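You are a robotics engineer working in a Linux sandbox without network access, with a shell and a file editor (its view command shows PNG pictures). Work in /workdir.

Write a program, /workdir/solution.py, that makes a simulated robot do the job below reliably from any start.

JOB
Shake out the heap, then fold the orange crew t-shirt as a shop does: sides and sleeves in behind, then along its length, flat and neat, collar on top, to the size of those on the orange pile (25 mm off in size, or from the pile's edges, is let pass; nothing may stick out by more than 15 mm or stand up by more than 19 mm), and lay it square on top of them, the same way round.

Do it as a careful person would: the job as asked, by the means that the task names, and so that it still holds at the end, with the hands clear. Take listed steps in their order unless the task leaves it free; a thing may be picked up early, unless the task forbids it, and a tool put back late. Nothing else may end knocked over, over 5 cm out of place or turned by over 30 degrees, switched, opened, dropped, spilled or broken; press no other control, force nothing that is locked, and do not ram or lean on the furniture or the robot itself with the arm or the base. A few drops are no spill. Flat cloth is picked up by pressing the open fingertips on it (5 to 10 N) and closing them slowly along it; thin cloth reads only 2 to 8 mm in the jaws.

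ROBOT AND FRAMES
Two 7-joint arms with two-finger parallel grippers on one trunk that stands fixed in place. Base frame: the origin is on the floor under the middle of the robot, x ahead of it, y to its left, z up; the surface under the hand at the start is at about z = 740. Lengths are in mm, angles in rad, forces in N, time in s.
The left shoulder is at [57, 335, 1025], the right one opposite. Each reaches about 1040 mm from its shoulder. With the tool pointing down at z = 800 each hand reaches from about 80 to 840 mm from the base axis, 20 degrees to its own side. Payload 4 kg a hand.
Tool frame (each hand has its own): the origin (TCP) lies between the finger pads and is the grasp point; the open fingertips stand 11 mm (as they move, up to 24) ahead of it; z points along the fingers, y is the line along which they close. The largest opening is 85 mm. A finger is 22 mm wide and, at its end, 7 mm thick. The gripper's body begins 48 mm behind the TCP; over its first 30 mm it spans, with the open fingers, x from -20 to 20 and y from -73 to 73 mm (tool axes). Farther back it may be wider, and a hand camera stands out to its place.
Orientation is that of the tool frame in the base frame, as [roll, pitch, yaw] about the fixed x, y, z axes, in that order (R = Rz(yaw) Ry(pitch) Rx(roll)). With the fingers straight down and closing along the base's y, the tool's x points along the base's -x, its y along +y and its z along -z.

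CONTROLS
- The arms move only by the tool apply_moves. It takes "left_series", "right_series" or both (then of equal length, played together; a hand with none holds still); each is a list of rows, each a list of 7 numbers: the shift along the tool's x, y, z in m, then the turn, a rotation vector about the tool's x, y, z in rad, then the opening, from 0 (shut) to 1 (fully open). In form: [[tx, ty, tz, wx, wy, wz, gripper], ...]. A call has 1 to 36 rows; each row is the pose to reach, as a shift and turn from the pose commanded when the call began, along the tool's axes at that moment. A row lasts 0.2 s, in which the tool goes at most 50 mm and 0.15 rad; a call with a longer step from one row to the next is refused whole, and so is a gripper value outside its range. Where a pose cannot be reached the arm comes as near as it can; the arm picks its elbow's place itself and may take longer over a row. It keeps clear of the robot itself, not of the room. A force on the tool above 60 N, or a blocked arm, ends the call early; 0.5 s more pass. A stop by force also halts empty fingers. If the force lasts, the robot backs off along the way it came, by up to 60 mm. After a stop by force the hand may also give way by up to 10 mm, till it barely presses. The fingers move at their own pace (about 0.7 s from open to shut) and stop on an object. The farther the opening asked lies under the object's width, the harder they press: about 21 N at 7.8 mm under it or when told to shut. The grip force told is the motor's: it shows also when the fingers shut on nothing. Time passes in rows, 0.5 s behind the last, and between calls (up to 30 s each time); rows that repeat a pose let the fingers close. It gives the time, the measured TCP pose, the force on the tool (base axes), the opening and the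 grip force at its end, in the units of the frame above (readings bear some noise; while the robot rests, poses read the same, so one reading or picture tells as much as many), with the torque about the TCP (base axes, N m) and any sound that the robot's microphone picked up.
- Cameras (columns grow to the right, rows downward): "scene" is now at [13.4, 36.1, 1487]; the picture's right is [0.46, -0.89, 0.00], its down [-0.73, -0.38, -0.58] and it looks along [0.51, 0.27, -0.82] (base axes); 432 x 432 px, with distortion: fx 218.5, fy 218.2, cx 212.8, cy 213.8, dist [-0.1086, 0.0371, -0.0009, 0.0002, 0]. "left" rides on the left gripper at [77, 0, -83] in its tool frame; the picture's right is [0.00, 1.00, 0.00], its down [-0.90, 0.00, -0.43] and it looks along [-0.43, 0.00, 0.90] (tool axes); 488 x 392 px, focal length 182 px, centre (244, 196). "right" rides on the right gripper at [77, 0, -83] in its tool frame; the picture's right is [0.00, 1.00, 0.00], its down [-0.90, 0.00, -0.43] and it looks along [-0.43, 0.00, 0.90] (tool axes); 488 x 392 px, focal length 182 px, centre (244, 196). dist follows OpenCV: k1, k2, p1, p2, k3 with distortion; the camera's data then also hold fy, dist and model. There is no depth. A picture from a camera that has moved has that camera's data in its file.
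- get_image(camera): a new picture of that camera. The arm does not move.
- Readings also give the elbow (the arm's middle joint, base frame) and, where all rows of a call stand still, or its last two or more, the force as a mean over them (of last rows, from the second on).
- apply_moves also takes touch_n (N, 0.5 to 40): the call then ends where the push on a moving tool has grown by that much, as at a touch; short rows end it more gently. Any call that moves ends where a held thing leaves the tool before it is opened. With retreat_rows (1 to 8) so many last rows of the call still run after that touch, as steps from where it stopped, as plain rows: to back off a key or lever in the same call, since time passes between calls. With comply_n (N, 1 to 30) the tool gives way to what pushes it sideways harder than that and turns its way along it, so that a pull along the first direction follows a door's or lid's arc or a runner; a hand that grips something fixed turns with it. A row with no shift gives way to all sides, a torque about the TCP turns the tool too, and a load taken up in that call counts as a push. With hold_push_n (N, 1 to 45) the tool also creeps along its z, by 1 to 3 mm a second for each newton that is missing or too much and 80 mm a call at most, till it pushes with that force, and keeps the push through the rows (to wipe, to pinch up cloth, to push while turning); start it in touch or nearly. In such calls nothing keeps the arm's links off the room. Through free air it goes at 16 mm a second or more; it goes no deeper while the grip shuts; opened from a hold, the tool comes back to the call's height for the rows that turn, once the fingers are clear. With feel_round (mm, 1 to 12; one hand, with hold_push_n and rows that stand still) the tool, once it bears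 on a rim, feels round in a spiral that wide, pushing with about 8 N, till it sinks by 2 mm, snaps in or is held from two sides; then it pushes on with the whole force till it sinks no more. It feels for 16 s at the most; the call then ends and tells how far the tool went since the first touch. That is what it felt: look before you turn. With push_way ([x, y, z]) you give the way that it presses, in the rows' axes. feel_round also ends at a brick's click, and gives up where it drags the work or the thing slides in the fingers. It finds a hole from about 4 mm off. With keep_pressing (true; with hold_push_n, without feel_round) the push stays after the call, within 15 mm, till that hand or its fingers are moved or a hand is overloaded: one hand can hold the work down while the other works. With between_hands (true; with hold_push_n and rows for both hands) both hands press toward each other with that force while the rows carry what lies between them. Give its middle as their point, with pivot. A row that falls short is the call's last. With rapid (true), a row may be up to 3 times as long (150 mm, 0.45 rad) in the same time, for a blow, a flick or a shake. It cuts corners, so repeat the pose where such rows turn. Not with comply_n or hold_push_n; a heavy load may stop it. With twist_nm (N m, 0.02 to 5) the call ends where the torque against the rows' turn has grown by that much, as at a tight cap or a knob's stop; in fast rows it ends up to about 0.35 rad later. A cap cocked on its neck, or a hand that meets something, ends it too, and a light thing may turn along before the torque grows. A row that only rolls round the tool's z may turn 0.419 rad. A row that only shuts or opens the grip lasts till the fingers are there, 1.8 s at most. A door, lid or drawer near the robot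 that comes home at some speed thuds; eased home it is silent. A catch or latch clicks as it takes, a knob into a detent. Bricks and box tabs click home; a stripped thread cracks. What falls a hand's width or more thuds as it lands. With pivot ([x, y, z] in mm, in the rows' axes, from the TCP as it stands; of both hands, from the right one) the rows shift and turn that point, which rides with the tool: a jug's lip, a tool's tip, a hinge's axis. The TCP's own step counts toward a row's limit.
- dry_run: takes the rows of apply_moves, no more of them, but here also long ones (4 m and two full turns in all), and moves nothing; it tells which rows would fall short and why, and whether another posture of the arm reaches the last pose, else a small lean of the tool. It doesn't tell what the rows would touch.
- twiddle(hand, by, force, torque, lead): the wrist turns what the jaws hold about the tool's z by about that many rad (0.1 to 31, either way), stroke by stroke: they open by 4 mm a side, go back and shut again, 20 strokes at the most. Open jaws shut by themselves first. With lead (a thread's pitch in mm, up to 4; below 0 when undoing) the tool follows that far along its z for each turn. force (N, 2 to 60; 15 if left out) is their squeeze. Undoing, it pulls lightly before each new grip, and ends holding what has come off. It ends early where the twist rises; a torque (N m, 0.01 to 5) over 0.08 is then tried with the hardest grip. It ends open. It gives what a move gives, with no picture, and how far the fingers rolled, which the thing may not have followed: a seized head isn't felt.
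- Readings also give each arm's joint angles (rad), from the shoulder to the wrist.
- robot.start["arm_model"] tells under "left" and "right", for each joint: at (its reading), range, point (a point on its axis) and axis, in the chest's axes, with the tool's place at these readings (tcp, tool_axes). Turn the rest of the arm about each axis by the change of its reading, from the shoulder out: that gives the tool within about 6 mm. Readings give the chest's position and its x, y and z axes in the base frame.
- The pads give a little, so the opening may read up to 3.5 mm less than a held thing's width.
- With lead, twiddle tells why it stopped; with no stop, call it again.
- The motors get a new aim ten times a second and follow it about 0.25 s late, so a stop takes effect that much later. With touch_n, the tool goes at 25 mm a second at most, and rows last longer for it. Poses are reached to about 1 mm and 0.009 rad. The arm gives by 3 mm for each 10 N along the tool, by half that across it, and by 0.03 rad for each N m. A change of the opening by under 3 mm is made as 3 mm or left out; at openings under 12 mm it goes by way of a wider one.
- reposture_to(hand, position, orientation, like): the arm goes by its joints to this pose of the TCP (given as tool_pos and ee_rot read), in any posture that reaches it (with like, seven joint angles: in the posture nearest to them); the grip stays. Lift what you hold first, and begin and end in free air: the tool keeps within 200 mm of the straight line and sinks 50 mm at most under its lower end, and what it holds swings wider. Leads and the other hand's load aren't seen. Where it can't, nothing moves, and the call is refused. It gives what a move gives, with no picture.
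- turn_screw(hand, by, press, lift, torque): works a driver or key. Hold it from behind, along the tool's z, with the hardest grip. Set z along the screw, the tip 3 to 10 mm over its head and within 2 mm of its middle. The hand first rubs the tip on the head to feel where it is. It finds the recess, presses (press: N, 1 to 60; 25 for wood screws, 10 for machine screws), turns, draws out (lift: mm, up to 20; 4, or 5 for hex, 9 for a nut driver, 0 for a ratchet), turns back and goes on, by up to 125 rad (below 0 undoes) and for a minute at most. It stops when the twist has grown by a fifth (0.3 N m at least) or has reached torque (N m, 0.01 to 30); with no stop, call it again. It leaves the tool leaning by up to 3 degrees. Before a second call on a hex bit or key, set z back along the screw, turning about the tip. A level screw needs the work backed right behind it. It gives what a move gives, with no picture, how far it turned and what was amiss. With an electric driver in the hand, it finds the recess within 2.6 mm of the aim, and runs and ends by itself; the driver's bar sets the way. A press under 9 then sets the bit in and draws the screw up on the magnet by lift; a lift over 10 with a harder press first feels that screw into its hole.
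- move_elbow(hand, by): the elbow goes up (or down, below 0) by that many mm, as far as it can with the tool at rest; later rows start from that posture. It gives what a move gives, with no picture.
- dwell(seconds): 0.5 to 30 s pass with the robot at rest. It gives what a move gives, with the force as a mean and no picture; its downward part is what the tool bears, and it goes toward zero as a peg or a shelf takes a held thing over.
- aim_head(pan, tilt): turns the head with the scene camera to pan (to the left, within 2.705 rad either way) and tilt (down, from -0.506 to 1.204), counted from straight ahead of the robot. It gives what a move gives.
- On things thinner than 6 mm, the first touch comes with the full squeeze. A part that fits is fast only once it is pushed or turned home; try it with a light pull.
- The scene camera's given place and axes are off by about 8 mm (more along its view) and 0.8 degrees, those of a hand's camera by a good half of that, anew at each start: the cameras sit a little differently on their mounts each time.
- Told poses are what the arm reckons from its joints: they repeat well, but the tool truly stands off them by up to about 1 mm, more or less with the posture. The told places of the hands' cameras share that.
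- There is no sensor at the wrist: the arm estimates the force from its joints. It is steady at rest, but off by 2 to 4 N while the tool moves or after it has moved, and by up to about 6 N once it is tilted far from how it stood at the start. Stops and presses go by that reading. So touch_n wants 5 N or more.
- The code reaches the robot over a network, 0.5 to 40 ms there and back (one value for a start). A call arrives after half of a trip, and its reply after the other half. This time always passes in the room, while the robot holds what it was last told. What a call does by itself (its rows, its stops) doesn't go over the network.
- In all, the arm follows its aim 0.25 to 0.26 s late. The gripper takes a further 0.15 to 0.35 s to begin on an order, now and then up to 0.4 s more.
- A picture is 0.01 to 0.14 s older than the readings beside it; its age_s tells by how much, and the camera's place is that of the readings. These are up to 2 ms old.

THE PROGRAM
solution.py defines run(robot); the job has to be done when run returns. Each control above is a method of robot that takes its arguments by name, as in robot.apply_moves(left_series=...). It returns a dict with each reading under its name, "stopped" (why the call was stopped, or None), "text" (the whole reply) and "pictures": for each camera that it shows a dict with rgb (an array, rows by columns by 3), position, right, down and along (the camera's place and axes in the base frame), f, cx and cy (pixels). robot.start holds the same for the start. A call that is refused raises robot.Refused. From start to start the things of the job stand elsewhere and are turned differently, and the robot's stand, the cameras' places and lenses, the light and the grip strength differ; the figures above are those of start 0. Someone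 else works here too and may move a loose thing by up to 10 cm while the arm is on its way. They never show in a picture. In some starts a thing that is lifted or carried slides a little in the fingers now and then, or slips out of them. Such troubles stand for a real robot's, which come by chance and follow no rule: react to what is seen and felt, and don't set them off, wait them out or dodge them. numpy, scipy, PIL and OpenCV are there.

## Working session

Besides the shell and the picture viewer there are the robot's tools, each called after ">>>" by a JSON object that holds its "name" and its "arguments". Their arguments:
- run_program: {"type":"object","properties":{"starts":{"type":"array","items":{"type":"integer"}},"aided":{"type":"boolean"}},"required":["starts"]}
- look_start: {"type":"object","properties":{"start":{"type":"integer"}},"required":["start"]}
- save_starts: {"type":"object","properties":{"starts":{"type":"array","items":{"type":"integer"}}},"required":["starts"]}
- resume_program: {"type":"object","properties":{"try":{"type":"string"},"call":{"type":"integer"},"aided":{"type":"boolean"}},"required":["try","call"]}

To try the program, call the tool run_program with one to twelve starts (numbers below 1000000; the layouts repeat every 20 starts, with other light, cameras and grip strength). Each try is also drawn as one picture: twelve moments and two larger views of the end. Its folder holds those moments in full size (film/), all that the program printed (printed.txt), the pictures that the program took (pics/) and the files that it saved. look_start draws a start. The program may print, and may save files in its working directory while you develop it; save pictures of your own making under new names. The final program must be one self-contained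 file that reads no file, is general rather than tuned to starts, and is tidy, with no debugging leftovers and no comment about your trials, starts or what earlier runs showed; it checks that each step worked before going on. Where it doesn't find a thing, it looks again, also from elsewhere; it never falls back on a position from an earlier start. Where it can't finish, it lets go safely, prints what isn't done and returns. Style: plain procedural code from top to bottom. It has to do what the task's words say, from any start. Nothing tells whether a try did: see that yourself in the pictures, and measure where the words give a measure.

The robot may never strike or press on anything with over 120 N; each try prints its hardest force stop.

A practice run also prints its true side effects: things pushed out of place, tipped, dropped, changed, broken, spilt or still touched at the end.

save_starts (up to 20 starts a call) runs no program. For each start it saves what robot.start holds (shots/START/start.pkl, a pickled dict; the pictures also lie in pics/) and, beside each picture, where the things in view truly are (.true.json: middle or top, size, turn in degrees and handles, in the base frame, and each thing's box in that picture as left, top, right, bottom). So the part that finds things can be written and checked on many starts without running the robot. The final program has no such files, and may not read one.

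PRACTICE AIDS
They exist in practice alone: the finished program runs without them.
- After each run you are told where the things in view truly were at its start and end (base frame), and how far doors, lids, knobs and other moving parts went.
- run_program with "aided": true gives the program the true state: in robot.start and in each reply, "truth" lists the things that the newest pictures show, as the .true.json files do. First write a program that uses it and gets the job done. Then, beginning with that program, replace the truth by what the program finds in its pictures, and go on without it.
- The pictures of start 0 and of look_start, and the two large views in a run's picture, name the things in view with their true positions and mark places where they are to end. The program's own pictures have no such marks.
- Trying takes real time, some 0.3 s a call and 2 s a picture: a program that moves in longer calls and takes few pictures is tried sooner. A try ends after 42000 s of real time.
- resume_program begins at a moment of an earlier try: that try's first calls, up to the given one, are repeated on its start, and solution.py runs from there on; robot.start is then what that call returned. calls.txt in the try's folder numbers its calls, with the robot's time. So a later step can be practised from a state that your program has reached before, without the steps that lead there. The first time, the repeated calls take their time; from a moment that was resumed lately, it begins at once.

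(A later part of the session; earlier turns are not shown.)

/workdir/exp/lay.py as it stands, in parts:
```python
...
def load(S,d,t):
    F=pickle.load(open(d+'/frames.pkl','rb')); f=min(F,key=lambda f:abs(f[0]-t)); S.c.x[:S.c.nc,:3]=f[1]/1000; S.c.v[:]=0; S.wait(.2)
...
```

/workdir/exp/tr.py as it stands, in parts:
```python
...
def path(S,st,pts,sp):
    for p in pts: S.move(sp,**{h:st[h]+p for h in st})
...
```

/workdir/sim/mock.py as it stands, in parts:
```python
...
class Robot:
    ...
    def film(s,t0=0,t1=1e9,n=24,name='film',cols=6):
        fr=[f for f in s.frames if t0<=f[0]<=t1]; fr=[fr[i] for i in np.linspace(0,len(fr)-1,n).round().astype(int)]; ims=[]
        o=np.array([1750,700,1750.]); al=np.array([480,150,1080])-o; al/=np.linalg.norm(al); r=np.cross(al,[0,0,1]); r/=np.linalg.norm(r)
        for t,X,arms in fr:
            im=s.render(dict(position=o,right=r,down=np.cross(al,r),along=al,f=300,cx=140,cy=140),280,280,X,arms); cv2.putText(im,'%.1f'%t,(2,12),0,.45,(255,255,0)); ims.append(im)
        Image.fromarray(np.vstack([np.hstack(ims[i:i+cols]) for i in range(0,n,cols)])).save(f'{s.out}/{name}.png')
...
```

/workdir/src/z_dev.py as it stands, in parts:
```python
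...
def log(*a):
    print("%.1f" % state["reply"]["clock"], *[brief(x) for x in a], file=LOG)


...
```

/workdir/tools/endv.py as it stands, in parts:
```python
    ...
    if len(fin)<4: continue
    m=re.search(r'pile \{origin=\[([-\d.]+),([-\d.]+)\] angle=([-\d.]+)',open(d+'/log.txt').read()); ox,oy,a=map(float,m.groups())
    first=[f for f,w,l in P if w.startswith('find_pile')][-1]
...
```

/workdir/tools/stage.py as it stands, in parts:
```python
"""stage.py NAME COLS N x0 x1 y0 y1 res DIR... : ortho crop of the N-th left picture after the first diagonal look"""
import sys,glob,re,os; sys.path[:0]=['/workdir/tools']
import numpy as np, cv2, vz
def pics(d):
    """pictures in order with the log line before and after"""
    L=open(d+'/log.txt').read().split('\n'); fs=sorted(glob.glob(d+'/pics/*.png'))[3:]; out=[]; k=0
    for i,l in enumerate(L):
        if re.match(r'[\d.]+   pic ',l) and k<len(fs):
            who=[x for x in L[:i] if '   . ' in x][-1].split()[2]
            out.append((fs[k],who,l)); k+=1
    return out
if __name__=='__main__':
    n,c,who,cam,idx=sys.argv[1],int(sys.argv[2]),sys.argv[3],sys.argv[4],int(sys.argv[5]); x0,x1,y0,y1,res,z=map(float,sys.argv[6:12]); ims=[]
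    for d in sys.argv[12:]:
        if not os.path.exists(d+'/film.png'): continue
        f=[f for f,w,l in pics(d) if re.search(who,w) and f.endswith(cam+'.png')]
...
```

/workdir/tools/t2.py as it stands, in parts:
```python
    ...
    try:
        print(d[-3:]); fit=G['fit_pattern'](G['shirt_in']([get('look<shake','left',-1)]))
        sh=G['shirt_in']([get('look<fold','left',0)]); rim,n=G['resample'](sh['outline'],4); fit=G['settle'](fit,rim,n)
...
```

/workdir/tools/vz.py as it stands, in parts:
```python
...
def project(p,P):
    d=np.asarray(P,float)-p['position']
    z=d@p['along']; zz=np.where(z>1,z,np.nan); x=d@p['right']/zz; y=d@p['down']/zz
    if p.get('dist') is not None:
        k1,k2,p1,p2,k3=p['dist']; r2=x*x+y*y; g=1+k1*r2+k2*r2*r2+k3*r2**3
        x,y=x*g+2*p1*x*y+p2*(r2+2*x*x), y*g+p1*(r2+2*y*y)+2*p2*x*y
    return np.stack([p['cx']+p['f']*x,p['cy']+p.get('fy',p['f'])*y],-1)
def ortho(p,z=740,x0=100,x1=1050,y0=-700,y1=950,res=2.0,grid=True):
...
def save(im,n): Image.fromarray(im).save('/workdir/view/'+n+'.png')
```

View /workdir/view/x.png

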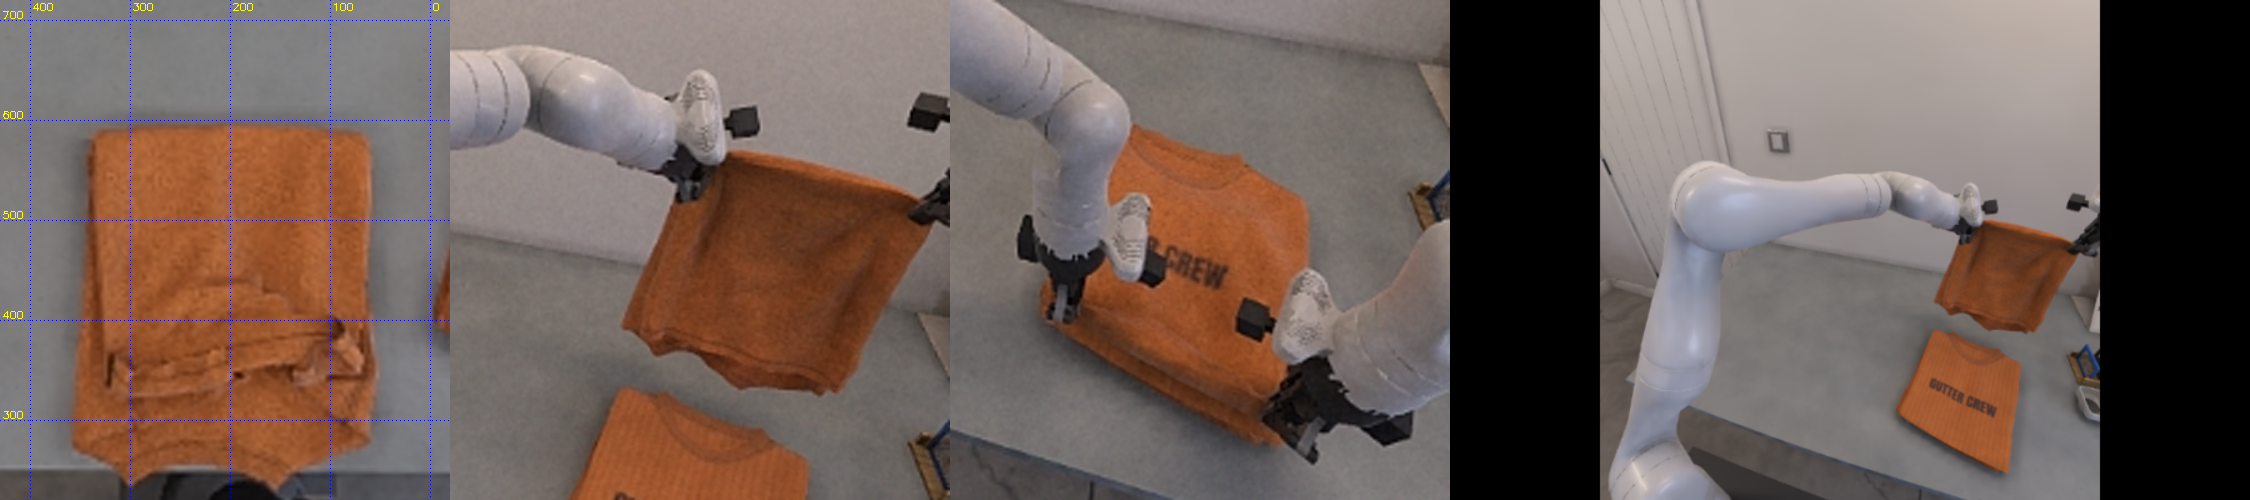

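```bash
cd /workdir; for k in 136 142 147 139; do echo == $k; grep -n -E "FIT|flap|faint|crease|SETBACK|open_flap|pinch \{left|head" runs/012_start$k/log.txt | cut -c1-230 | head -14; grep -A1 -E "swing_over<open" runs/012_start$k/log.txt | grep pic | cut -c1-330 | head -1;  grep -B3 -E " FIT " runs/012_start$k/log.txt | grep "pic left" | cut -c1-330 | sed -n 2p; done; ls runs/012_start136/pics runs/012_start142/pics
```

```text
== 136
10:8.4 FIT {score=358 origin=[983,344] angle=2.21 ink=0.00 face=None area=39 neck=0.00 sh=[0.00,0.17] sl=[0.00,0.68] side=[0.00,0.00] hem=[0.00,0.00]}
23:26.5 pinch {left=[592,314]} 50
41:54.3 head [0.63,0.41,-0.61,0.52,-0.35,0.25] 211 0.79
42:54.3 FIT {score=1066 origin=[920,281] angle=1.77 ink=0.00 face=None area=202 neck=0.79 sh=[0.75,0.94] sl=[0.01,0.85] side=[0.00,0.60] hem=[0.00,0.09]}
43:54.3 crease [-0.85,208] -0.79 [-233,580]
44:54.3 faint 6.13 3.88
45:54.3 faint 8 4.97
46:54.3 flap 204 458
47:54.3 pinch {left=[446,397]} 32
50:65.1   . swing_over<open_flap 19 | l [917,69,782] F[-3, -1, -2] w3.6 lag2 q[0.2, 1.4, -0.5, 0.6, 0.6, 0.6, -0.2]  t4746
52:65.1 FIT {score=1066 origin=[868,300] angle=1.87 ink=0.00 face=None area=202 neck=0.00 sh=[0.00,0.00] sl=[0.08,0.00] side=[0.96,0.00] hem=[0.88,0.00]}
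53:65.1 SETBACK the shirt did not open flat
58:71.7 FIT {score=578 origin=[501,583] angle=-2.65 ink=72 face=None area=160 neck=0.54 sh=[0.04,0.30] sl=[0.00,0.68] side=[0.12,0.00] hem=[0.00,0.00]}
65.1   pic scene {centre=[645,153,759] corners=[[443,120,742],[421,-87,803],[942,61,768],[849,485,753]] top_z=832 own_corners=[[849,485,753],[939,64,766],[388,-57,800],[724,277,755]] lies_open=0.46 neck=[518,152,742]}
54.3   pic left {centre=[500,245,750] corners=[[242,218,742],[441,-95,810],[859,499,753],[338,546,742]] top_z=825 own_corners=[[859,499,753],[432,406,747],[388,-57,800],[326,524,742]] lies_open=0.60 neck=[282,150,742]}
== 142
10:8.9 FIT {score=350 origin=[989,341] angle=2.21 ink=0.00 face=None area=39 neck=0.00 sh=[0.00,0.17] sl=[0.00,0.66] side=[0.00,0.00] hem=[0.00,0.00]}
23:28.3 pinch {left=[619,325]} 50
41:55.0 head [-0.03,0.05,-0.34,0.04,-0.27,0.07] 205 0.83
42:55.0 FIT {score=1220 origin=[928,263] angle=1.74 ink=0.00 face=None area=207 neck=0.88 sh=[0.78,0.95] sl=[0.18,0.85] side=[0.00,0.73] hem=[0.00,0.22]}
43:55.0 crease [-0.90,225] 3.48 [-230,578]
44:55.0 faint 6.44 3.47
45:55.0 faint 7.28 3.32
46:55.0 flap 206 470
47:55.0 pinch {left=[448,385]} 32
50:66.3   . swing_over<open_flap 19 | l [921,55,778] F[-7, 0, 0] w3.5 lag4 q[0.2, 1.4, -0.5, 0.6, 0.7, 0.6, -0.3]  t4764
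52:66.3 FIT {score=1220 origin=[922,262] angle=1.77 ink=0.00 face=None area=207 neck=0.00 sh=[0.00,0.00] sl=[0.01,0.00] side=[0.96,0.00] hem=[0.60,0.00]}
53:66.3 SETBACK the shirt did not open flat
58:72.2 FIT {score=397 origin=[524,561] angle=-2.71 ink=0.00 face=None area=116 neck=0.63 sh=[0.05,0.39] sl=[0.02,0.42] side=[0.01,0.00] hem=[0.00,0.00]}
71:96.4 pinch {left=[610,272]} 50
66.3   pic scene {centre=[740,69,759] corners=[[378,-45,804],[490,-88,827],[963,28,751],[910,424,745]] top_z=840 own_corners=[[910,424,745],[949,56,763],[393,-53,799],[842,119,751]] lies_open=0.32 neck=[655,93,757]}
55.0   pic left {centre=[504,242,750] corners=[[242,221,741],[446,-87,811],[862,490,747],[350,547,742]] top_z=826 own_corners=[[862,490,747],[429,403,758],[390,-54,798],[336,526,743]] lies_open=0.60 neck=[278,150,742]}
== 147
10:8.6 FIT {score=374 origin=[-58,71] angle=-0.89 ink=0.00 face=None area=44 neck=0.00 sh=[0.00,0.18] sl=[0.00,0.73] side=[0.00,0.00] hem=[0.00,0.00]}
23:29.4 pinch {left=[518,205]} 50
41:58.0 head [0.02,0.95,-0.51,0.92,0.75,-0.21] 218 0.76
42:58.0 FIT {score=1300 origin=[923,277] angle=1.64 ink=0.00 face=None area=209 neck=0.74 sh=[0.92,0.95] sl=[0.24,0.94] side=[0.00,0.95] hem=[0.00,0.41]}
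43:58.0 crease [-0.98,256] 15 [-303,548]
44:58.0 faint 4.81 2.49
45:58.0 faint 6.93 3.56
46:58.0 flap 224 485
47:58.0 pinch {left=[442,465]} 32
50:72.0   . swing_over<open_flap 19 | l [880,79,771] F[2, 0, 3] w2.4 lag11 q[0.3, 1.3, 0.1, 0.6, -0.1, 0.7, 0.1] stopped in row 19 (left hand): the force on the tool passed its limit at 60 N (the readings are from after the stop);
51:72.0 SETBACK a move was stopped: stopped in row 19 (left hand): the force on the tool passed its limit at 60 N (the readings are from after the stop); the commanded pose is now the measured one
57:78.5 head [0.69,0.03,0.70,-0.18,0.58,0.00] 234 0.84
58:78.5 FIT {score=1359 origin=[919,266] angle=1.61 ink=0.00 face=None area=320 neck=0.77 sh=[0.89,0.71] sl=[0.31,0.90] side=[0.06,0.96] hem=[0.17,0.32]}
58.0   pic left {centre=[499,299,750] corners=[[244,146,742],[414,-74,807],[872,508,765],[373,601,748]] top_z=827 own_corners=[[871,519,760],[416,471,746],[403,-68,808],[359,579,749]] lies_open=0.59 neck=[262,225,742]}
== 139
8:8.4 FIT {score=346 origin=[990,346] angle=2.21 ink=0.00 face=None area=38 neck=0.00 sh=[0.00,0.15] sl=[0.00,0.66] side=[0.00,0.00] hem=[0.00,0.00]}
21:25.6 pinch {left=[608,303]} 50
39:52.7 head [1.01,0.41,-1.64,-0.03,0.24,-0.01] 211 0.77
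40:52.7 FIT {score=1174 origin=[922,244] angle=1.72 ink=0.00 face=None area=200 neck=0.79 sh=[0.76,0.96] sl=[0.04,0.93] side=[0.00,0.86] hem=[0.00,0.21]}
41:52.7 crease [-0.92,236] 9 [-223,567]
42:52.7 faint 5.87 2.86
43:52.7 faint 7.32 4.34
44:52.7 flap 205 465
45:52.7 pinch {left=[450,377]} 32
47:56.1 SETBACK a move was refused: the controller broke the call off; the robot may have moved
53:72.2 head [0.20,0.37,-0.23,-0.10,-0.03,-0.12] 212 0.84
54:72.2 FIT {score=1254 origin=[922,244] angle=1.72 ink=0.00 face=None area=201 neck=0.92 sh=[0.83,0.96] sl=[0.07,0.96] side=[0.00,0.86] hem=[0.00,0.20]}
67:100.1 pinch {left=[621,285]} 50
84:126.4 FIT {score=474 origin=[606,580] angle=3.02 ink=0.00 face=None area=156 neck=0.00 sh=[0.00,0.00] sl=[0.00,0.20] side=[0.00,0.89] hem=[0.31,0.74]}
52.7   pic left {centre=[500,230,750] corners=[[233,216,741],[429,-90,804],[850,464,765],[356,535,742]] top_z=826 own_corners=[[834,469,752],[432,391,750],[380,-50,801],[343,514,745]] lies_open=0.59 neck=[269,144,742]}
runs/012_start136/pics:
000_left.json
000_left.png
000_right.json
000_right.png
000_scene.json
000_scene.png
005_right.json
005_right.png
007_right.json
007_right.png
009_left.json
009_left.png
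010_right.json
010_right.png
019_scene.json
019_scene.png
021_left.json
021_left.png
031_scene.json
031_scene.png
033_scene.json
033_scene.png
039_left.json
039_left.png
040_scene.json
040_scene.png
045_scene.json
045_scene.png
049_left.json
049_left.png
050_right.json
050_right.png

runs/012_start142/pics:
000_left.json
000_left.png
000_right.json
000_right.png
000_scene.json
000_scene.png
005_right.json
005_right.png
007_right.json
007_right.png
009_left.json
009_left.png
010_right.json
010_right.png
019_scene.json
019_scene.png
021_left.json
021_left.png
031_scene.json
031_scene.png
033_scene.json
033_scene.png
039_left.json
039_left.png
040_scene.json
040_scene.png
045_scene.json
045_scene.png
049_left.json
049_left.png
050_right.json
050_right.png
058_scene.json
058_scene.png
060_left.json
060_left.png
069_scene.json
069_scene.png
071_right.json
071_right.png
079_scene.json
079_scene.png
081_scene.json
081_scene.png
087_left.json
087_left.png
```

```bash
cd /workdir; python3 - <<'EOF'
import sys,re; sys.path[:0]=['tools']
import numpy as np, cv2, vz
ims=[];ims2=[]
for k,f,g,spot in ((136,'039_left','045_scene',(446,397)),(142,'039_left','045_scene',(448,385)),(146,None,None,(427,451)),(147,None,None,(442,465))):
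    d='runs/012_start%d'%k
    from stage import pics
    P=pics(d)
    f=[f for f,w,l in P if w.startswith('look<shake') and f.endswith('left.png')][1]
    gs=[f for f,w,l in P if w.startswith('swing_over<open') and f.endswith('scene.png')]
    im=vz.ortho(vz.load(f),746,220,920,-100,660,1.6,False).astype(np.float32)
    r=im[...,0]; m=(im[...,0]-im[...,2])>50
    lo=cv2.GaussianBlur(np.where(m,r,0),(0,0),25)/np.maximum(cv2.GaussianBlur(m.astype(np.float32),(0,0),25),1e-3)
    e=np.clip(128+(r/np.maximum(lo,1)-1)*600,0,255); e=np.where(m,e,30).astype(np.uint8); e=np.dstack([e]*3).copy()
    cv2.circle(e,(int((660-spot[1])/1.6),int((920-spot[0])/1.6)),3,(255,0,0),-1)
    cv2.putText(e,str(k),(5,20),0,.6,(255,255,0))
    ims.append(e)
    if gs: ims2.append(cv2.resize(vz.load(gs[0])['rgb'][170:400,70:330],e.shape[1::-1],interpolation=cv2.INTER_CUBIC))
    else: ims2.append(e*0)
vz.save(np.vstack([np.hstack(ims),np.hstack(ims2)]),'x')
EOF
grep -A3 "pinch {left=\[44" runs/012_start136/log.txt runs/012_start142/log.txt runs/012_start147/log.txt | cut -c1-200
```

```text
runs/012_start136/log.txt:54.3 pinch {left=[446,397]} 32
runs/012_start136/log.txt-57.7   . press_and_shut<pinch 9 | l [448,397,770] F[1, -1, 1] w32.4 lag2 q[-0.3, 0.7, -0.1, 2.0, 0.2, 0.5, -1.5]  t4356
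runs/012_start136/log.txt-60.8   . press_and_shut<pinch 3 | l [448,396,794] F[-1, -1, -2] w4.0 lag2 q[-0.3, 0.6, -0.1, 2.0, 0.2, 0.5, -1.5]  t4527
runs/012_start136/log.txt-65.1   . swing_over<open_flap 19 | l [917,69,782] F[-3, -1, -2] w3.6 lag2 q[0.2, 1.4, -0.5, 0.6, 0.6, 0.6, -0.2]  t4746
--
runs/012_start142/log.txt:55.0 pinch {left=[448,385]} 32
runs/012_start142/log.txt-58.6   . press_and_shut<pinch 9 | l [449,387,769] F[-3, 0, 0] w31.9 lag3 q[-0.2, 0.7, -0.1, 2.0, 0.1, 0.5, -1.5]  t4354
runs/012_start142/log.txt-62.0   . press_and_shut<pinch 3 | l [449,387,792] F[1, 1, -2] w4.0 lag2 q[-0.2, 0.6, -0.1, 2.0, 0.1, 0.5, -1.5]  t4541
runs/012_start142/log.txt-66.3   . swing_over<open_flap 19 | l [921,55,778] F[-7, 0, 0] w3.5 lag4 q[0.2, 1.4, -0.5, 0.6, 0.7, 0.6, -0.3]  t4764
--
runs/012_start147/log.txt:58.0 pinch {left=[442,465]} 32
runs/012_start147/log.txt-60.7   . press_and_shut<pinch 9 | l [442,466,769] F[0, 0, 4] w32.4 lag2 q[-0.0, 0.7, 0.5, 2.0, -0.6, 0.6, -0.6]  t4362
runs/012_start147/log.txt-67.5   . press_and_shut<pinch 3 | l [442,466,793] F[1, -1, 2] w2.4 lag2 q[0.0, 0.6, 0.5, 2.0, -0.5, 0.6, -0.7]  t4672
runs/012_start147/log.txt-72.0   . swing_over<open_flap 19 | l [880,79,771] F[2, 0, 3] w2.4 lag11 q[0.3, 1.3, 0.1, 0.6, -0.1, 0.7, 0.1] stopped in row 19 (left hand): the force on the tool passed its 
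```

View /workdir/view/x.png

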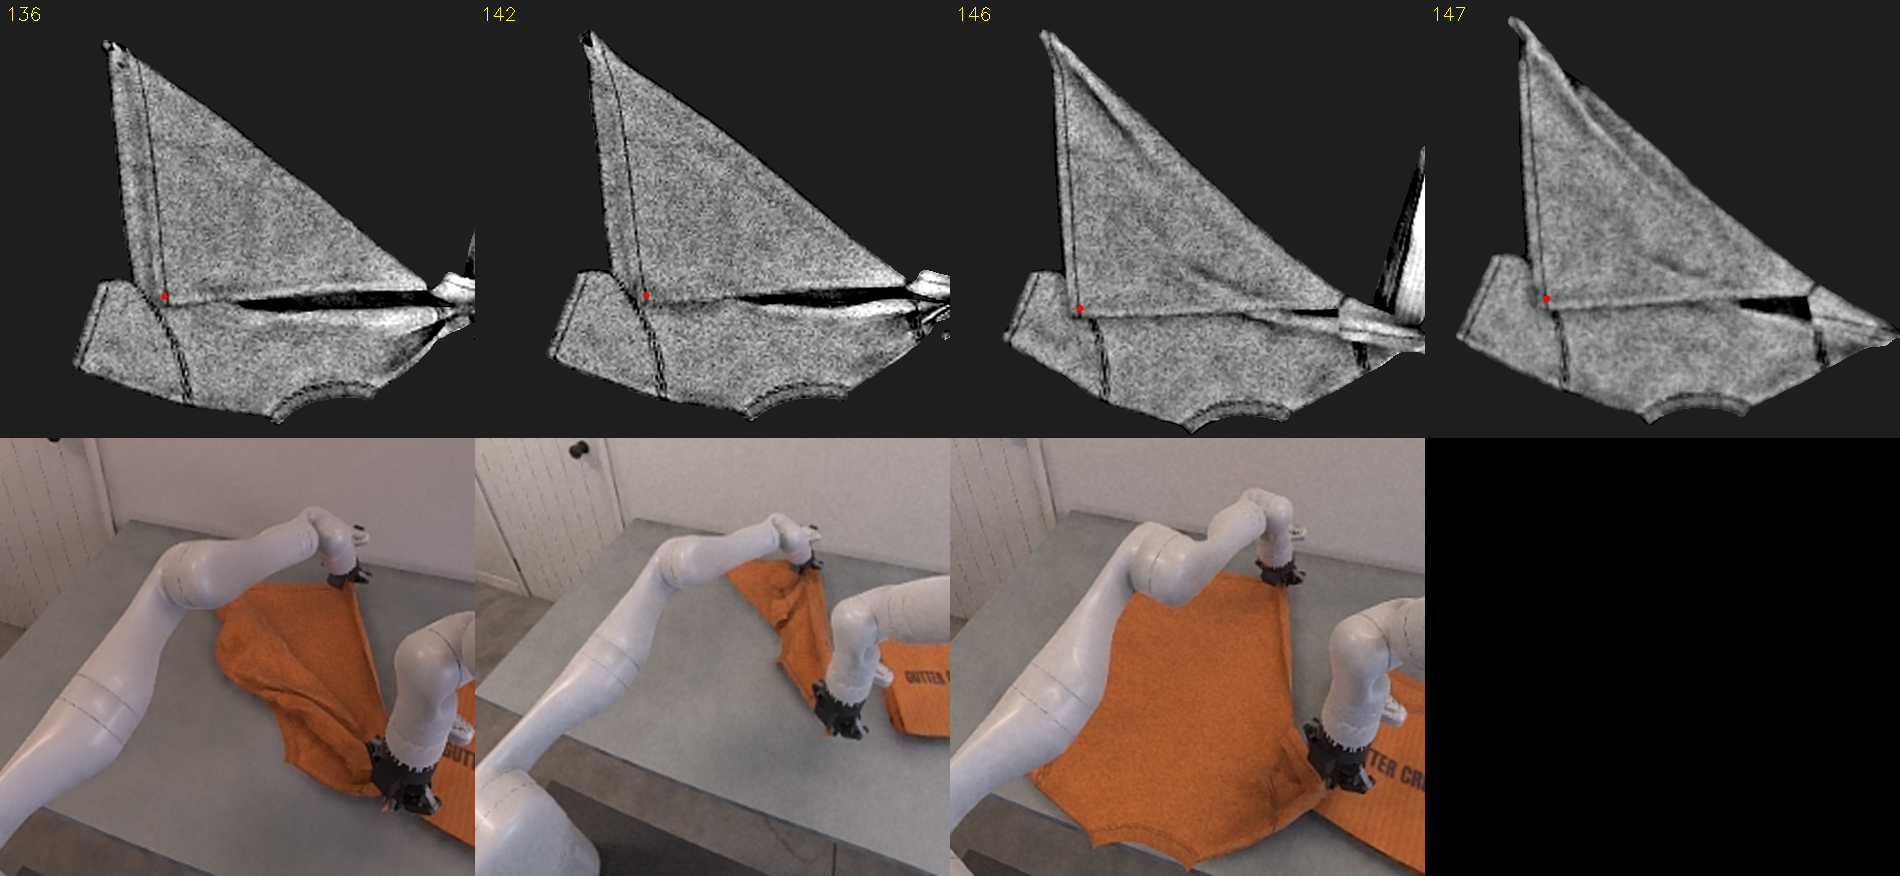

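```bash
cd /workdir; ls runs old; for d in runs/009* runs/010* runs/011*; do [ -f $d/log.txt ] || continue; echo "== $d"; grep -E -B4 -A1 "<open_flap" $d/log.txt | sed -e 's/q\[[^]]*\]//g' | grep -E "pinch|flap|lies_open" | sed -E 's/.*(lies_open=[0-9.]+).*/\1/' | cut -c1-130 | head -7; done 2>/dev/null | head -220
```

```text
old:
b010
b011
b012

runs:
002_start1
003_start0
004_start1
004_start10
004_start12
004_start13
004_start16
004_start17
004_start2
004_start3
004_start5
004_start6
004_start7
004_start9
005_start100
005_start101
005_start102
005_start103
005_start104
005_start105
005_start106
005_start107
005_start108
005_start109
005_start110
005_start111
006_start108
007_start108
009_start100
009_start101
009_start102
009_start103
010_start112
010_start113
010_start114
010_start115
010_start116
010_start117
010_start118
010_start119
010_start120
010_start121
010_start122
010_start123
011_start124
011_start125
011_start126
011_start127
011_start128
011_start129
011_start130
011_start131
011_start132
011_start133
011_start134
011_start135
012_start136
012_start137
012_start138
012_start139
012_start140
012_start141
012_start142
012_start143
012_start144
012_start145
012_start146
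012_start147
== runs/009_start100
== runs/009_start101
== runs/009_start102
== runs/009_start103
== runs/010_start112
== runs/010_start113
== runs/010_start114
== runs/010_start115
== runs/010_start116
== runs/010_start117
== runs/010_start118
== runs/010_start119
== runs/010_start120
== runs/010_start121
== runs/010_start122
== runs/010_start123
== runs/011_start124
57.0 pinch {left=[471,405]} 32
59.7   . press_and_shut<pinch 9 | l [472,406,769] F[0, 0, 1] w32.5 lag1  
65.7   . press_and_shut<pinch 3 | l [472,406,793] F[1, -1, 1] w3.5 lag1  
70.2   . swing_over<open_flap 20 | l [947,106,777] F[0, 0, 0] w3.2 lag2  
== runs/011_start125
61.0 pinch {left=[487,418]} 32
64.0   . press_and_shut<pinch 9 | l [487,418,769] F[0, 0, 1] w32.5 lag1  
69.8   . press_and_shut<pinch 3 | l [487,418,792] F[0, -1, -3] w4.1 lag1  
74.2   . swing_over<open_flap 19 | l [917,98,776] F[-2, 0, 3] w4.1 lag3  
== runs/011_start126
73.9 pinch {left=[465,448]} 32
76.7   . press_and_shut<pinch 9 | l [465,448,770] F[0, 0, 1] w32.4 lag1  
82.8   . press_and_shut<pinch 4 | l [465,448,795] F[0, 0, 2] w2.8 lag1  
87.4   . swing_over<open_flap 20 | l [908,99,780] F[-6, 0, 1] w2.8 lag1  
== runs/011_start127
51.3 pinch {left=[483,420]} 32
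54.0   . press_and_shut<pinch 9 | l [483,423,770] F[1, -1, 2] w32.3 lag3  
60.7   . press_and_shut<pinch 4 | l [484,423,795] F[0, 1, 0] w2.4 lag3  
65.2   . swing_over<open_flap 19 | l [920,107,779] F[-4, -1, -1] w2.4 lag3  
== runs/011_start128
50.4 pinch {left=[474,419]} 40
53.3   . press_and_shut<pinch 9 | l [474,424,767] F[-1, -2, 2] w39.9 lag5  
59.4   . press_and_shut<pinch 4 | l [474,423,790] F[0, 0, 0] w4.3 lag4  
64.3   . swing_over<open_flap 20 | l [941,111,777] F[-4, -3, 4] w4.3 lag6  
== runs/011_start129
== runs/011_start130
== runs/011_start131
53.1 pinch {left=[505,430]} 40
56.1   . press_and_shut<pinch 9 | l [507,435,768] F[0, -1, 2] w40.0 lag5  
63.2   . press_and_shut<pinch 4 | l [507,434,794] F[1, -1, 0] w4.3 lag4  
68.2   . swing_over<open_flap 19 | l [920,91,775] F[-2, 1, 2] w3.1 lag5  
== runs/011_start132
58.4 pinch {left=[484,432]} 40
61.1   . press_and_shut<pinch 9 | l [485,430,768] F[0, 1, 1] w40.0 lag3  
67.0   . press_and_shut<pinch 3 | l [485,429,792] F[0, -2, 1] w3.6 lag3  
71.5   . swing_over<open_flap 20 | l [930,85,780] F[-4, -2, 1] w3.2 lag5  
== runs/011_start133
55.9 pinch {left=[490,433]} 40
59.2   . press_and_shut<pinch 9 | l [492,433,768] F[2, 0, 0] w40.4 lag2  
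61.3   . press_and_shut<pinch 3 | l [492,433,791] F[2, 0, -2] w4.4 lag2  
65.7   . swing_over<open_flap 19 | l [922,112,779] F[-6, -3, 0] w3.6 lag3  
== runs/011_start134
62.0 pinch {left=[478,427]} 40
65.8   . press_and_shut<pinch 9 | l [479,428,769] F[-2, 2, 2] w40.0 lag2  
72.9   . press_and_shut<pinch 3 | l [479,429,794] F[-2, 0, -1] w3.3 lag3  
78.2   . swing_over<open_flap 20 | l [934,100,776] F[-4, 3, 0] w3.3 lag4  
== runs/011_start135
47.0 pinch {left=[502,397]} 40
51.1   . press_and_shut<pinch 9 | l [502,396,770] F[0, -2, 1] w40.0 lag1  
58.2   . press_and_shut<pinch 3 | l [502,396,796] F[0, -2, -1] w2.4 lag1  
63.8   . swing_over<open_flap 19 | l [935,81,779] F[-2, -1, 0] w2.0 lag3  
```

```bash
cd /workdir; for b in old/b010 old/b011; do ls $b; grep -A22 "^def open_flap" $b/f_fold.py; grep -A3 "^VARIANT" $b/z_dev.py; done; grep -A12 "^def press_and_shut" old/b011/e_steps.py
```

```text
a_head.py
b_motion.py
c_vision.py
d_fit.py
e_steps.py
f_fold.py
g_run.py
z_dev.py
VARIANT = [dict(way="e", shoulder=110, sacross=1, grip=80, across=1), dict(way="h", hem=105, hemw=50.0, short=4, grip=118, width=85.0),
           dict(way="f", hem=105, hemw=50.0, grip=80, across=1), dict(way="z", grip=100, width=70.0)][int(os.environ.get("VAR", START % 4))]
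VARIANT.update(over=(0, 0, 200)[START % 3], arch=(0.6, 0.8, 0.45)[START // 4 % 3], sidew=(36.0, 44.0)[START // 2 % 2])
LOG = open("log.txt", "w", buffering=1)


a_head.py
b_motion.py
c_vision.py
d_fit.py
e_steps.py
f_fold.py
g_run.py
z_dev.py
def open_flap(fit):
    """Turn the folded corner of the hem out, so that the shirt lies open; the left hand keeps it.

    Gives the place in the pattern that it holds.
    """
    inset = VARIANT["inset"]
    spot = placed(fit, FLAP_TIP - inset * np.array([0.65, 0.76]))
    pinch({"left": spot}, {"left": 1.6}, placed(fit, [0, 247]), width=VARIANT["flapw"], layers=4 + VARIANT["light"], force=8.0 - 4 * VARIANT["light"])
    point = np.array([inset * 0.7 - HALF_WIDTH, inset * 0.7])
    target = placed(fit, point + [7, 7])
    swing_over({"left": arch_to("left", target, 0.9, 16, table_axes("left", target, azimuth("left", target)))})
    return point


def fold_right_side(fit, corner):
    """Fold the side whose sleeve and corner the hands hold onto the back."""
    line = -state["pile"]["size"][1] / 2 - FOLD_ALLOWANCE
    sleeve = unplaced(fit, fingertips("right")[:2])
    hem = arch_to("left", placed(fit, mirrored(corner, line) - [8, 0]), 0.8, 26)
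    target = placed(fit, mirrored(sleeve, line))
    move(shifted(["right"], 15 * UP))
    if VARIANT["order"] == "lean":
        swing_over({"left": hem, "right": arch_to("right", target, 0.8, 26, table_axes("right", target, 0.9, 0.65))})
VARIANT = dict(order=("lean", "turns")[(K // 2 + K // 4) % 2], tip="ABC"[K % 3], wait=K // 6, inset=(35, 48)[K % 2], light=K // 2 % 2, flapw=(40.0, 32.0)[K // 4 % 2],
               release=("spread", "comb")[(K + K // 4) % 2], hem=(105, 128)[K // 2 % 2], heml=(4, 3)[K // 2 % 2],
               grip=(80, 110, 100)[K // 4], across=(1, 1, 0)[K // 4], foldl=(6, 4)[K % 2], beyond=(10, 35)[K // 2 % 2])
LOG = open("log.txt", "w", buffering=1)
def press_and_shut(spots, axes, width, layers, force):
    """Set the open fingertips on the cloth, close them along it and lift a little."""
    level = TABLE + LAYER * layers - 2.5
    above = {hand: {**tips_on(spots[hand], level + 70, axes[hand], width), "open": width} for hand in spots}
    above.update({hand: in_air(hand, PARKED[hand]) for hand in HANDS if hand not in spots and not holds(hand)})
    move(above, {}, {**{hand: tips_on(spots[hand], level, axes[hand], width) for hand in spots}, "speed": 200.0}, speed=650.0)
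    down = {hand: {**pressing(hand, spots[hand], level, axes[hand], width / 2, force), "open": 0.6 * width} for hand in spots}
    lifted = {hand: {"at": down[hand]["at"] + 25 * UP} for hand in spots}
    move(down, {hand: {"open": 0.0} for hand in spots}, *[{}] * VARIANT["wait"], lifted)


def pinch(spots, yaws, inward, width=46.0, layers=2, force=8.0, lean=0.0, tilt=0.0, turn=0.0):
    """Pinch the cloth at a spot for each hand; a hand that misses tries again farther in.
```

```bash
cd /workdir; python3 - <<'EOF'
import re,glob,numpy as np
for d in sorted(glob.glob('runs/011_start*')):
    L=open(d+'/log.txt').read().split('\n')
    i=[k for k,l in enumerate(L) if 'swing_over<open_flap' in l]
    if not i: continue
    i=i[0]; K=int(d[-3:])%12
    pre=[l for l in L[:i] if 'pic left' in l][-1]; post=[l for l in L[i:] if ' pic ' in l and 'own_corners' in l][0]
    oc=lambda l: eval(re.search(r'own_corners=(\[\[.*?\]\])',l).group(1))
    fit=[l for l in L[:i] if ' FIT ' in l][-1]
    print(d[-3:],'inset',(35,48)[K%2],'light',K//2%2,'w',(40,32)[K//4%2],'wait',K//6,re.search(r'pinch \{left=\S+',[l for l in L[:i] if ' pinch ' in l][-1]).group(0)[6:],'corner',oc(pre)[1],'sleeve',oc(pre)[3],'->',oc(post)[3],'w',re.search(r' w([\d.]+)',L[i-1]).group(1),re.search(r' w([\d.]+)',L[i]).group(1), re.search(r'origin=\S+ angle=\S+',fit).group(0))
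EOF
```

```text
124 inset 35 light 0 w 32 wait 0 {left=[471,405]} corner [467, 397, 756] sleeve [342, 526, 749] -> [353, 512, 750] w 3.5 3.2 origin=[946,312] angle=1.81
125 inset 48 light 0 w 32 wait 0 {left=[487,418]} corner [461, 456, 756] sleeve [353, 552, 744] -> [381, 539, 744] w 4.1 4.1 origin=[943,298] angle=1.74
126 inset 35 light 1 w 32 wait 1 {left=[465,448]} corner [422, 480, 746] sleeve [356, 577, 746] -> [397, 559, 746] w 2.8 2.8 origin=[928,308] angle=1.71
127 inset 48 light 1 w 32 wait 1 {left=[483,420]} corner [420, 460, 746] sleeve [346, 554, 749] -> [403, 536, 750] w 2.4 2.4 origin=[941,306] angle=1.75
128 inset 35 light 0 w 40 wait 1 {left=[474,419]} corner [458, 418, 746] sleeve [352, 538, 752] -> [881, 149, 759] w 4.3 4.3 origin=[947,314] angle=1.78
131 inset 48 light 1 w 40 wait 1 {left=[505,430]} corner [449, 456, 746] sleeve [382, 563, 745] -> [437, 537, 746] w 4.3 3.1 origin=[955,288] angle=1.69
132 inset 35 light 0 w 40 wait 0 {left=[484,432]} corner [447, 461, 746] sleeve [366, 566, 744] -> [427, 536, 745] w 3.6 3.2 origin=[949,297] angle=1.72
133 inset 48 light 0 w 40 wait 0 {left=[490,433]} corner [408, 456, 746] sleeve [364, 563, 747] -> [887, 166, 761] w 4.4 3.6 origin=[946,315] angle=1.74
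134 inset 35 light 1 w 40 wait 0 {left=[478,427]} corner [462, 454, 746] sleeve [357, 554, 749] -> [394, 540, 750] w 3.3 3.3 origin=[946,306] angle=1.75
135 inset 48 light 1 w 40 wait 0 {left=[502,397]} corner [457, 413, 746] sleeve [374, 542, 742] -> [403, 528, 743] w 2.4 2.0 origin=[960,283] angle=1.75
```

```bash
cd /workdir; cat > tools/hmap.py <<'EOF'
"""hmap.py NAME DIR... : end state with a stereo height map"""
import sys,glob,re,os; sys.path[:0]=['/workdir/tools']
import numpy as np, cv2, vz
from stage import pics
def sweep(ps,X,Y,zs,sig=5):
    cs=[]
    for z in zs:
        g=[]
        for p in ps:
            uv=np.nan_to_num(vz.project(p,np.stack([X,Y,np.full_like(X,z)],-1)),nan=-9).astype(np.float32)
            a=cv2.remap(p['g'],uv[...,0],uv[...,1],cv2.INTER_CUBIC); g.append(a)
        B=lambda a: cv2.GaussianBlur(a,(0,0),sig)
        cs.append(B(g[0]*g[1])/np.sqrt(B(g[0]**2)*B(g[1]**2)+1e-9))
    cs=np.array(cs); k=np.clip(cs.argmax(0),1,len(zs)-2)
    c0,c1,c2=(np.take_along_axis(cs,(k+o)[None],0)[0] for o in (-1,0,1))
    return zs[k]+(zs[1]-zs[0])*np.clip(0.5*(c0-c2)/np.minimum(c0-2*c1+c2,-1e-6),-1,1),c1
def prep(f):
    p=vz.load(f); g=np.log(p['rgb'].astype(np.float32).sum(-1)+30); g=cv2.GaussianBlur(g,(0,0),0.6)-cv2.GaussianBlur(g,(0,0),2.0)
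    p['g']=g/np.sqrt(cv2.GaussianBlur(g*g,(0,0),2.5)+2e-5); return p
def colour(h,lo,hi): return cv2.applyColorMap(np.clip((h-lo)/(hi-lo)*255,0,255).astype(np.uint8),cv2.COLORMAP_TURBO)[...,::-1].copy()
if __name__=='__main__':
  rows=[]
  for d in sys.argv[2:]:
    if not os.path.exists(d+'/film.png'): continue
    P=pics(d); fin=[f for f,w,l in P if w.startswith('finale') and f.endswith('right.png')]
    if len(fin)<2: continue
    ox,oy,a=map(float,re.findall(r'pile \{origin=\[([-\d.]+),([-\d.]+)\] angle=([-\d.]+)',open(d+'/log.txt').read())[-1])
    U,V=np.meshgrid(np.arange(250,-250,-1.5),np.arange(215,-215,-1.5),indexing='ij')
    X=ox+np.cos(a)*U-np.sin(a)*V; Y=oy+np.sin(a)*U+np.cos(a)*V
    ps=[prep(f) for f in fin[:2]]
    h,c=sweep(ps,X,Y,np.arange(716,850,3.0),6)
    uv=np.nan_to_num(vz.project(ps[0],np.stack([X,Y,cv2.medianBlur(h.astype(np.float32),5)],-1)),nan=-9).astype(np.float32)
    im=cv2.remap(ps[0]['rgb'],uv[...,0],uv[...,1],cv2.INTER_CUBIC); o=(im[...,0].astype(int)-im[...,2])>40
    inner=cv2.erode(o.astype(np.uint8),np.ones((13,13),np.uint8))>0
    tab=np.median(h[(~cv2.dilate(o.astype(np.uint8),np.ones((21,21),np.uint8)).astype(bool))&(c>0.5)]) if np.any(c>0.5) else 0
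    print(d,'table %.0f'%tab,'top pct 5/50/95/99.5',np.round(np.percentile(h[inner],[5,50,95,99.5])),'corr %.2f'%np.median(c[inner]))
    hc=colour(h,np.median(h[inner])-25,np.median(h[inner])+25); hc[c<0.3]=0
    for q in (im,hc): cv2.rectangle(q,(int(72/1.5),int(64/1.5)),(int(358/1.5),int(436/1.5)),(0,255,255),1)
    cv2.putText(im,d[-3:],(5,14),0,.5,(255,255,255)); rows.append(np.vstack([im,hc]))
  vz.save(np.hstack(rows),sys.argv[1])
EOF
python3 tools/hmap.py x runs/012_start146; grep -o "^[0-9.]*\|neck=\[[^]]*\]" runs/012_start146/log.txt | grep -B1 neck | paste -s | sed 's/--//g' | tr '\t' ' '
```

```text
runs/012_start146 table 796 top pct 5/50/95/99.5 [785. 804. 818. 821.] corr 0.74
8.7 neck=[354,239,744]  20.4 neck=[498,184,1239]  23.5 neck=[895,45,988]  38.7 neck=[517,104,1137]  41.1 neck=[206,238,946]  50.3 neck=[255,204,742]  63.2 neck=[254,201,742]  66.9 neck=[256,204,742]  68.2 neck=[256,205,742]  69.2 neck=[256,205,742]  74.7 neck=[255,206,742]  74.7 neck=[255,206,742]  89.1 neck=[259,222,742]  90.8 neck=[259,222,742]  96.6 neck=[259,222,742]  114.4 neck=[259,223,742]  115.4 neck=[259,223,742]  116.3 neck=[253,225,742]  120.9 neck=[253,225,742]  131.8 neck=[729,-199,827]  136.1 neck=[688,-186,781]  143.1 neck=[682,-178,781] 143.1 neck=[682,-178,781] 143.1 neck=[682,-178,781]  144.4 neck=[682,-178,781]
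```

View /workdir/view/x.png

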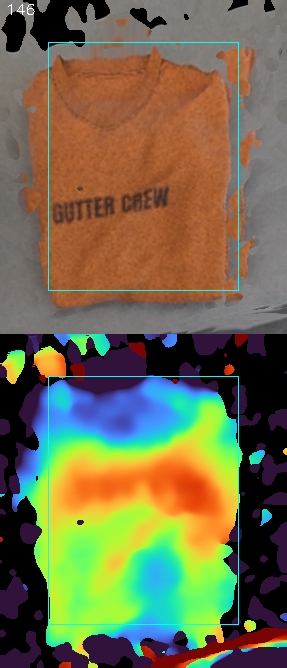

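```bash
cd /workdir; python3 - <<'EOF'
import sys; sys.path[:0]=['tools']
import numpy as np, cv2, vz
from stage import pics
P=pics('runs/012_start146'); f=[f for f,w,l in P if w.startswith('look<fold') and f.endswith('left.png')]
ims=[vz.ortho(vz.load(f[0]),748,220,960,20,620,0.8),vz.ortho(vz.load(f[1]),750,220,960,20,400,0.8)]
vz.save(np.hstack(ims),'x')
EOF
```

```text
(no output)
```

View /workdir/view/x.png

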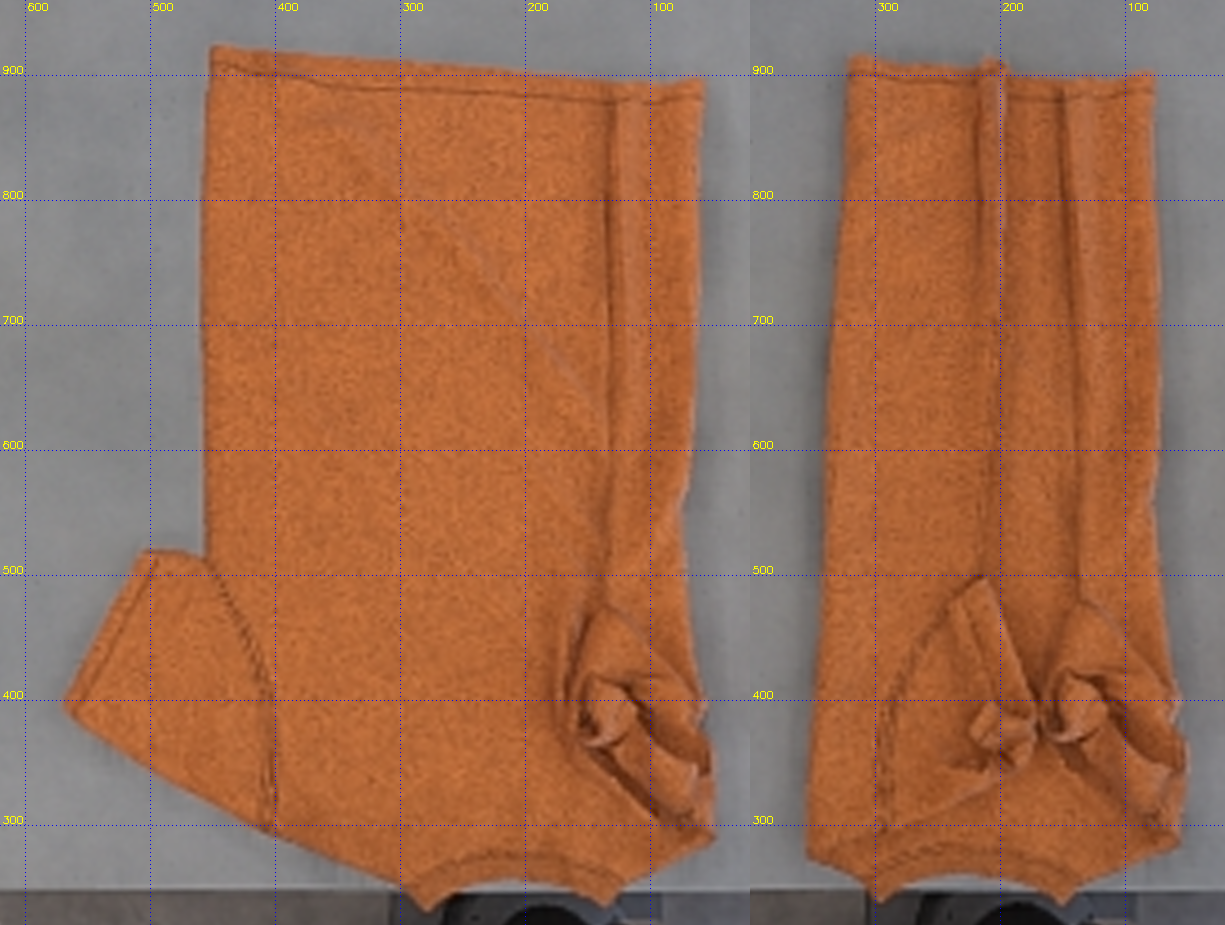

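```bash
cd /workdir; python3 tools/stage.py x 5 "look<fold" left 1 220 620 20 420 1.05 750 runs/011_start*; for d in runs/011_start*; do echo $d $(grep -m1 " crease " $d/log.txt | cut -c1-80); done
```

```text
runs/011_start124 57.0 crease [-0.91,215] -10 [-245,577]
runs/011_start125 61.0 crease [-0.95,231] -4.13 [-272,553]
runs/011_start126 73.9 crease [-0.97,262] 21 [-277,558]
runs/011_start127 51.3 crease [-0.88,254] 36 [-274,556]
runs/011_start128 50.4 crease [-0.99,248] 4.92 [-262,571]
runs/011_start129
runs/011_start130
runs/011_start131 53.1 crease [-1.04,281] 25 [-288,548]
runs/011_start132 58.4 crease [-0.98,248] 6.80 [-281,553]
runs/011_start133 55.9 crease [-0.96,265] 27 [-287,560]
runs/011_start134 62.0 crease [-0.95,246] 10 [-274,561]
runs/011_start135 47.0 crease [-1.09,296] 27 [-245,573]
```

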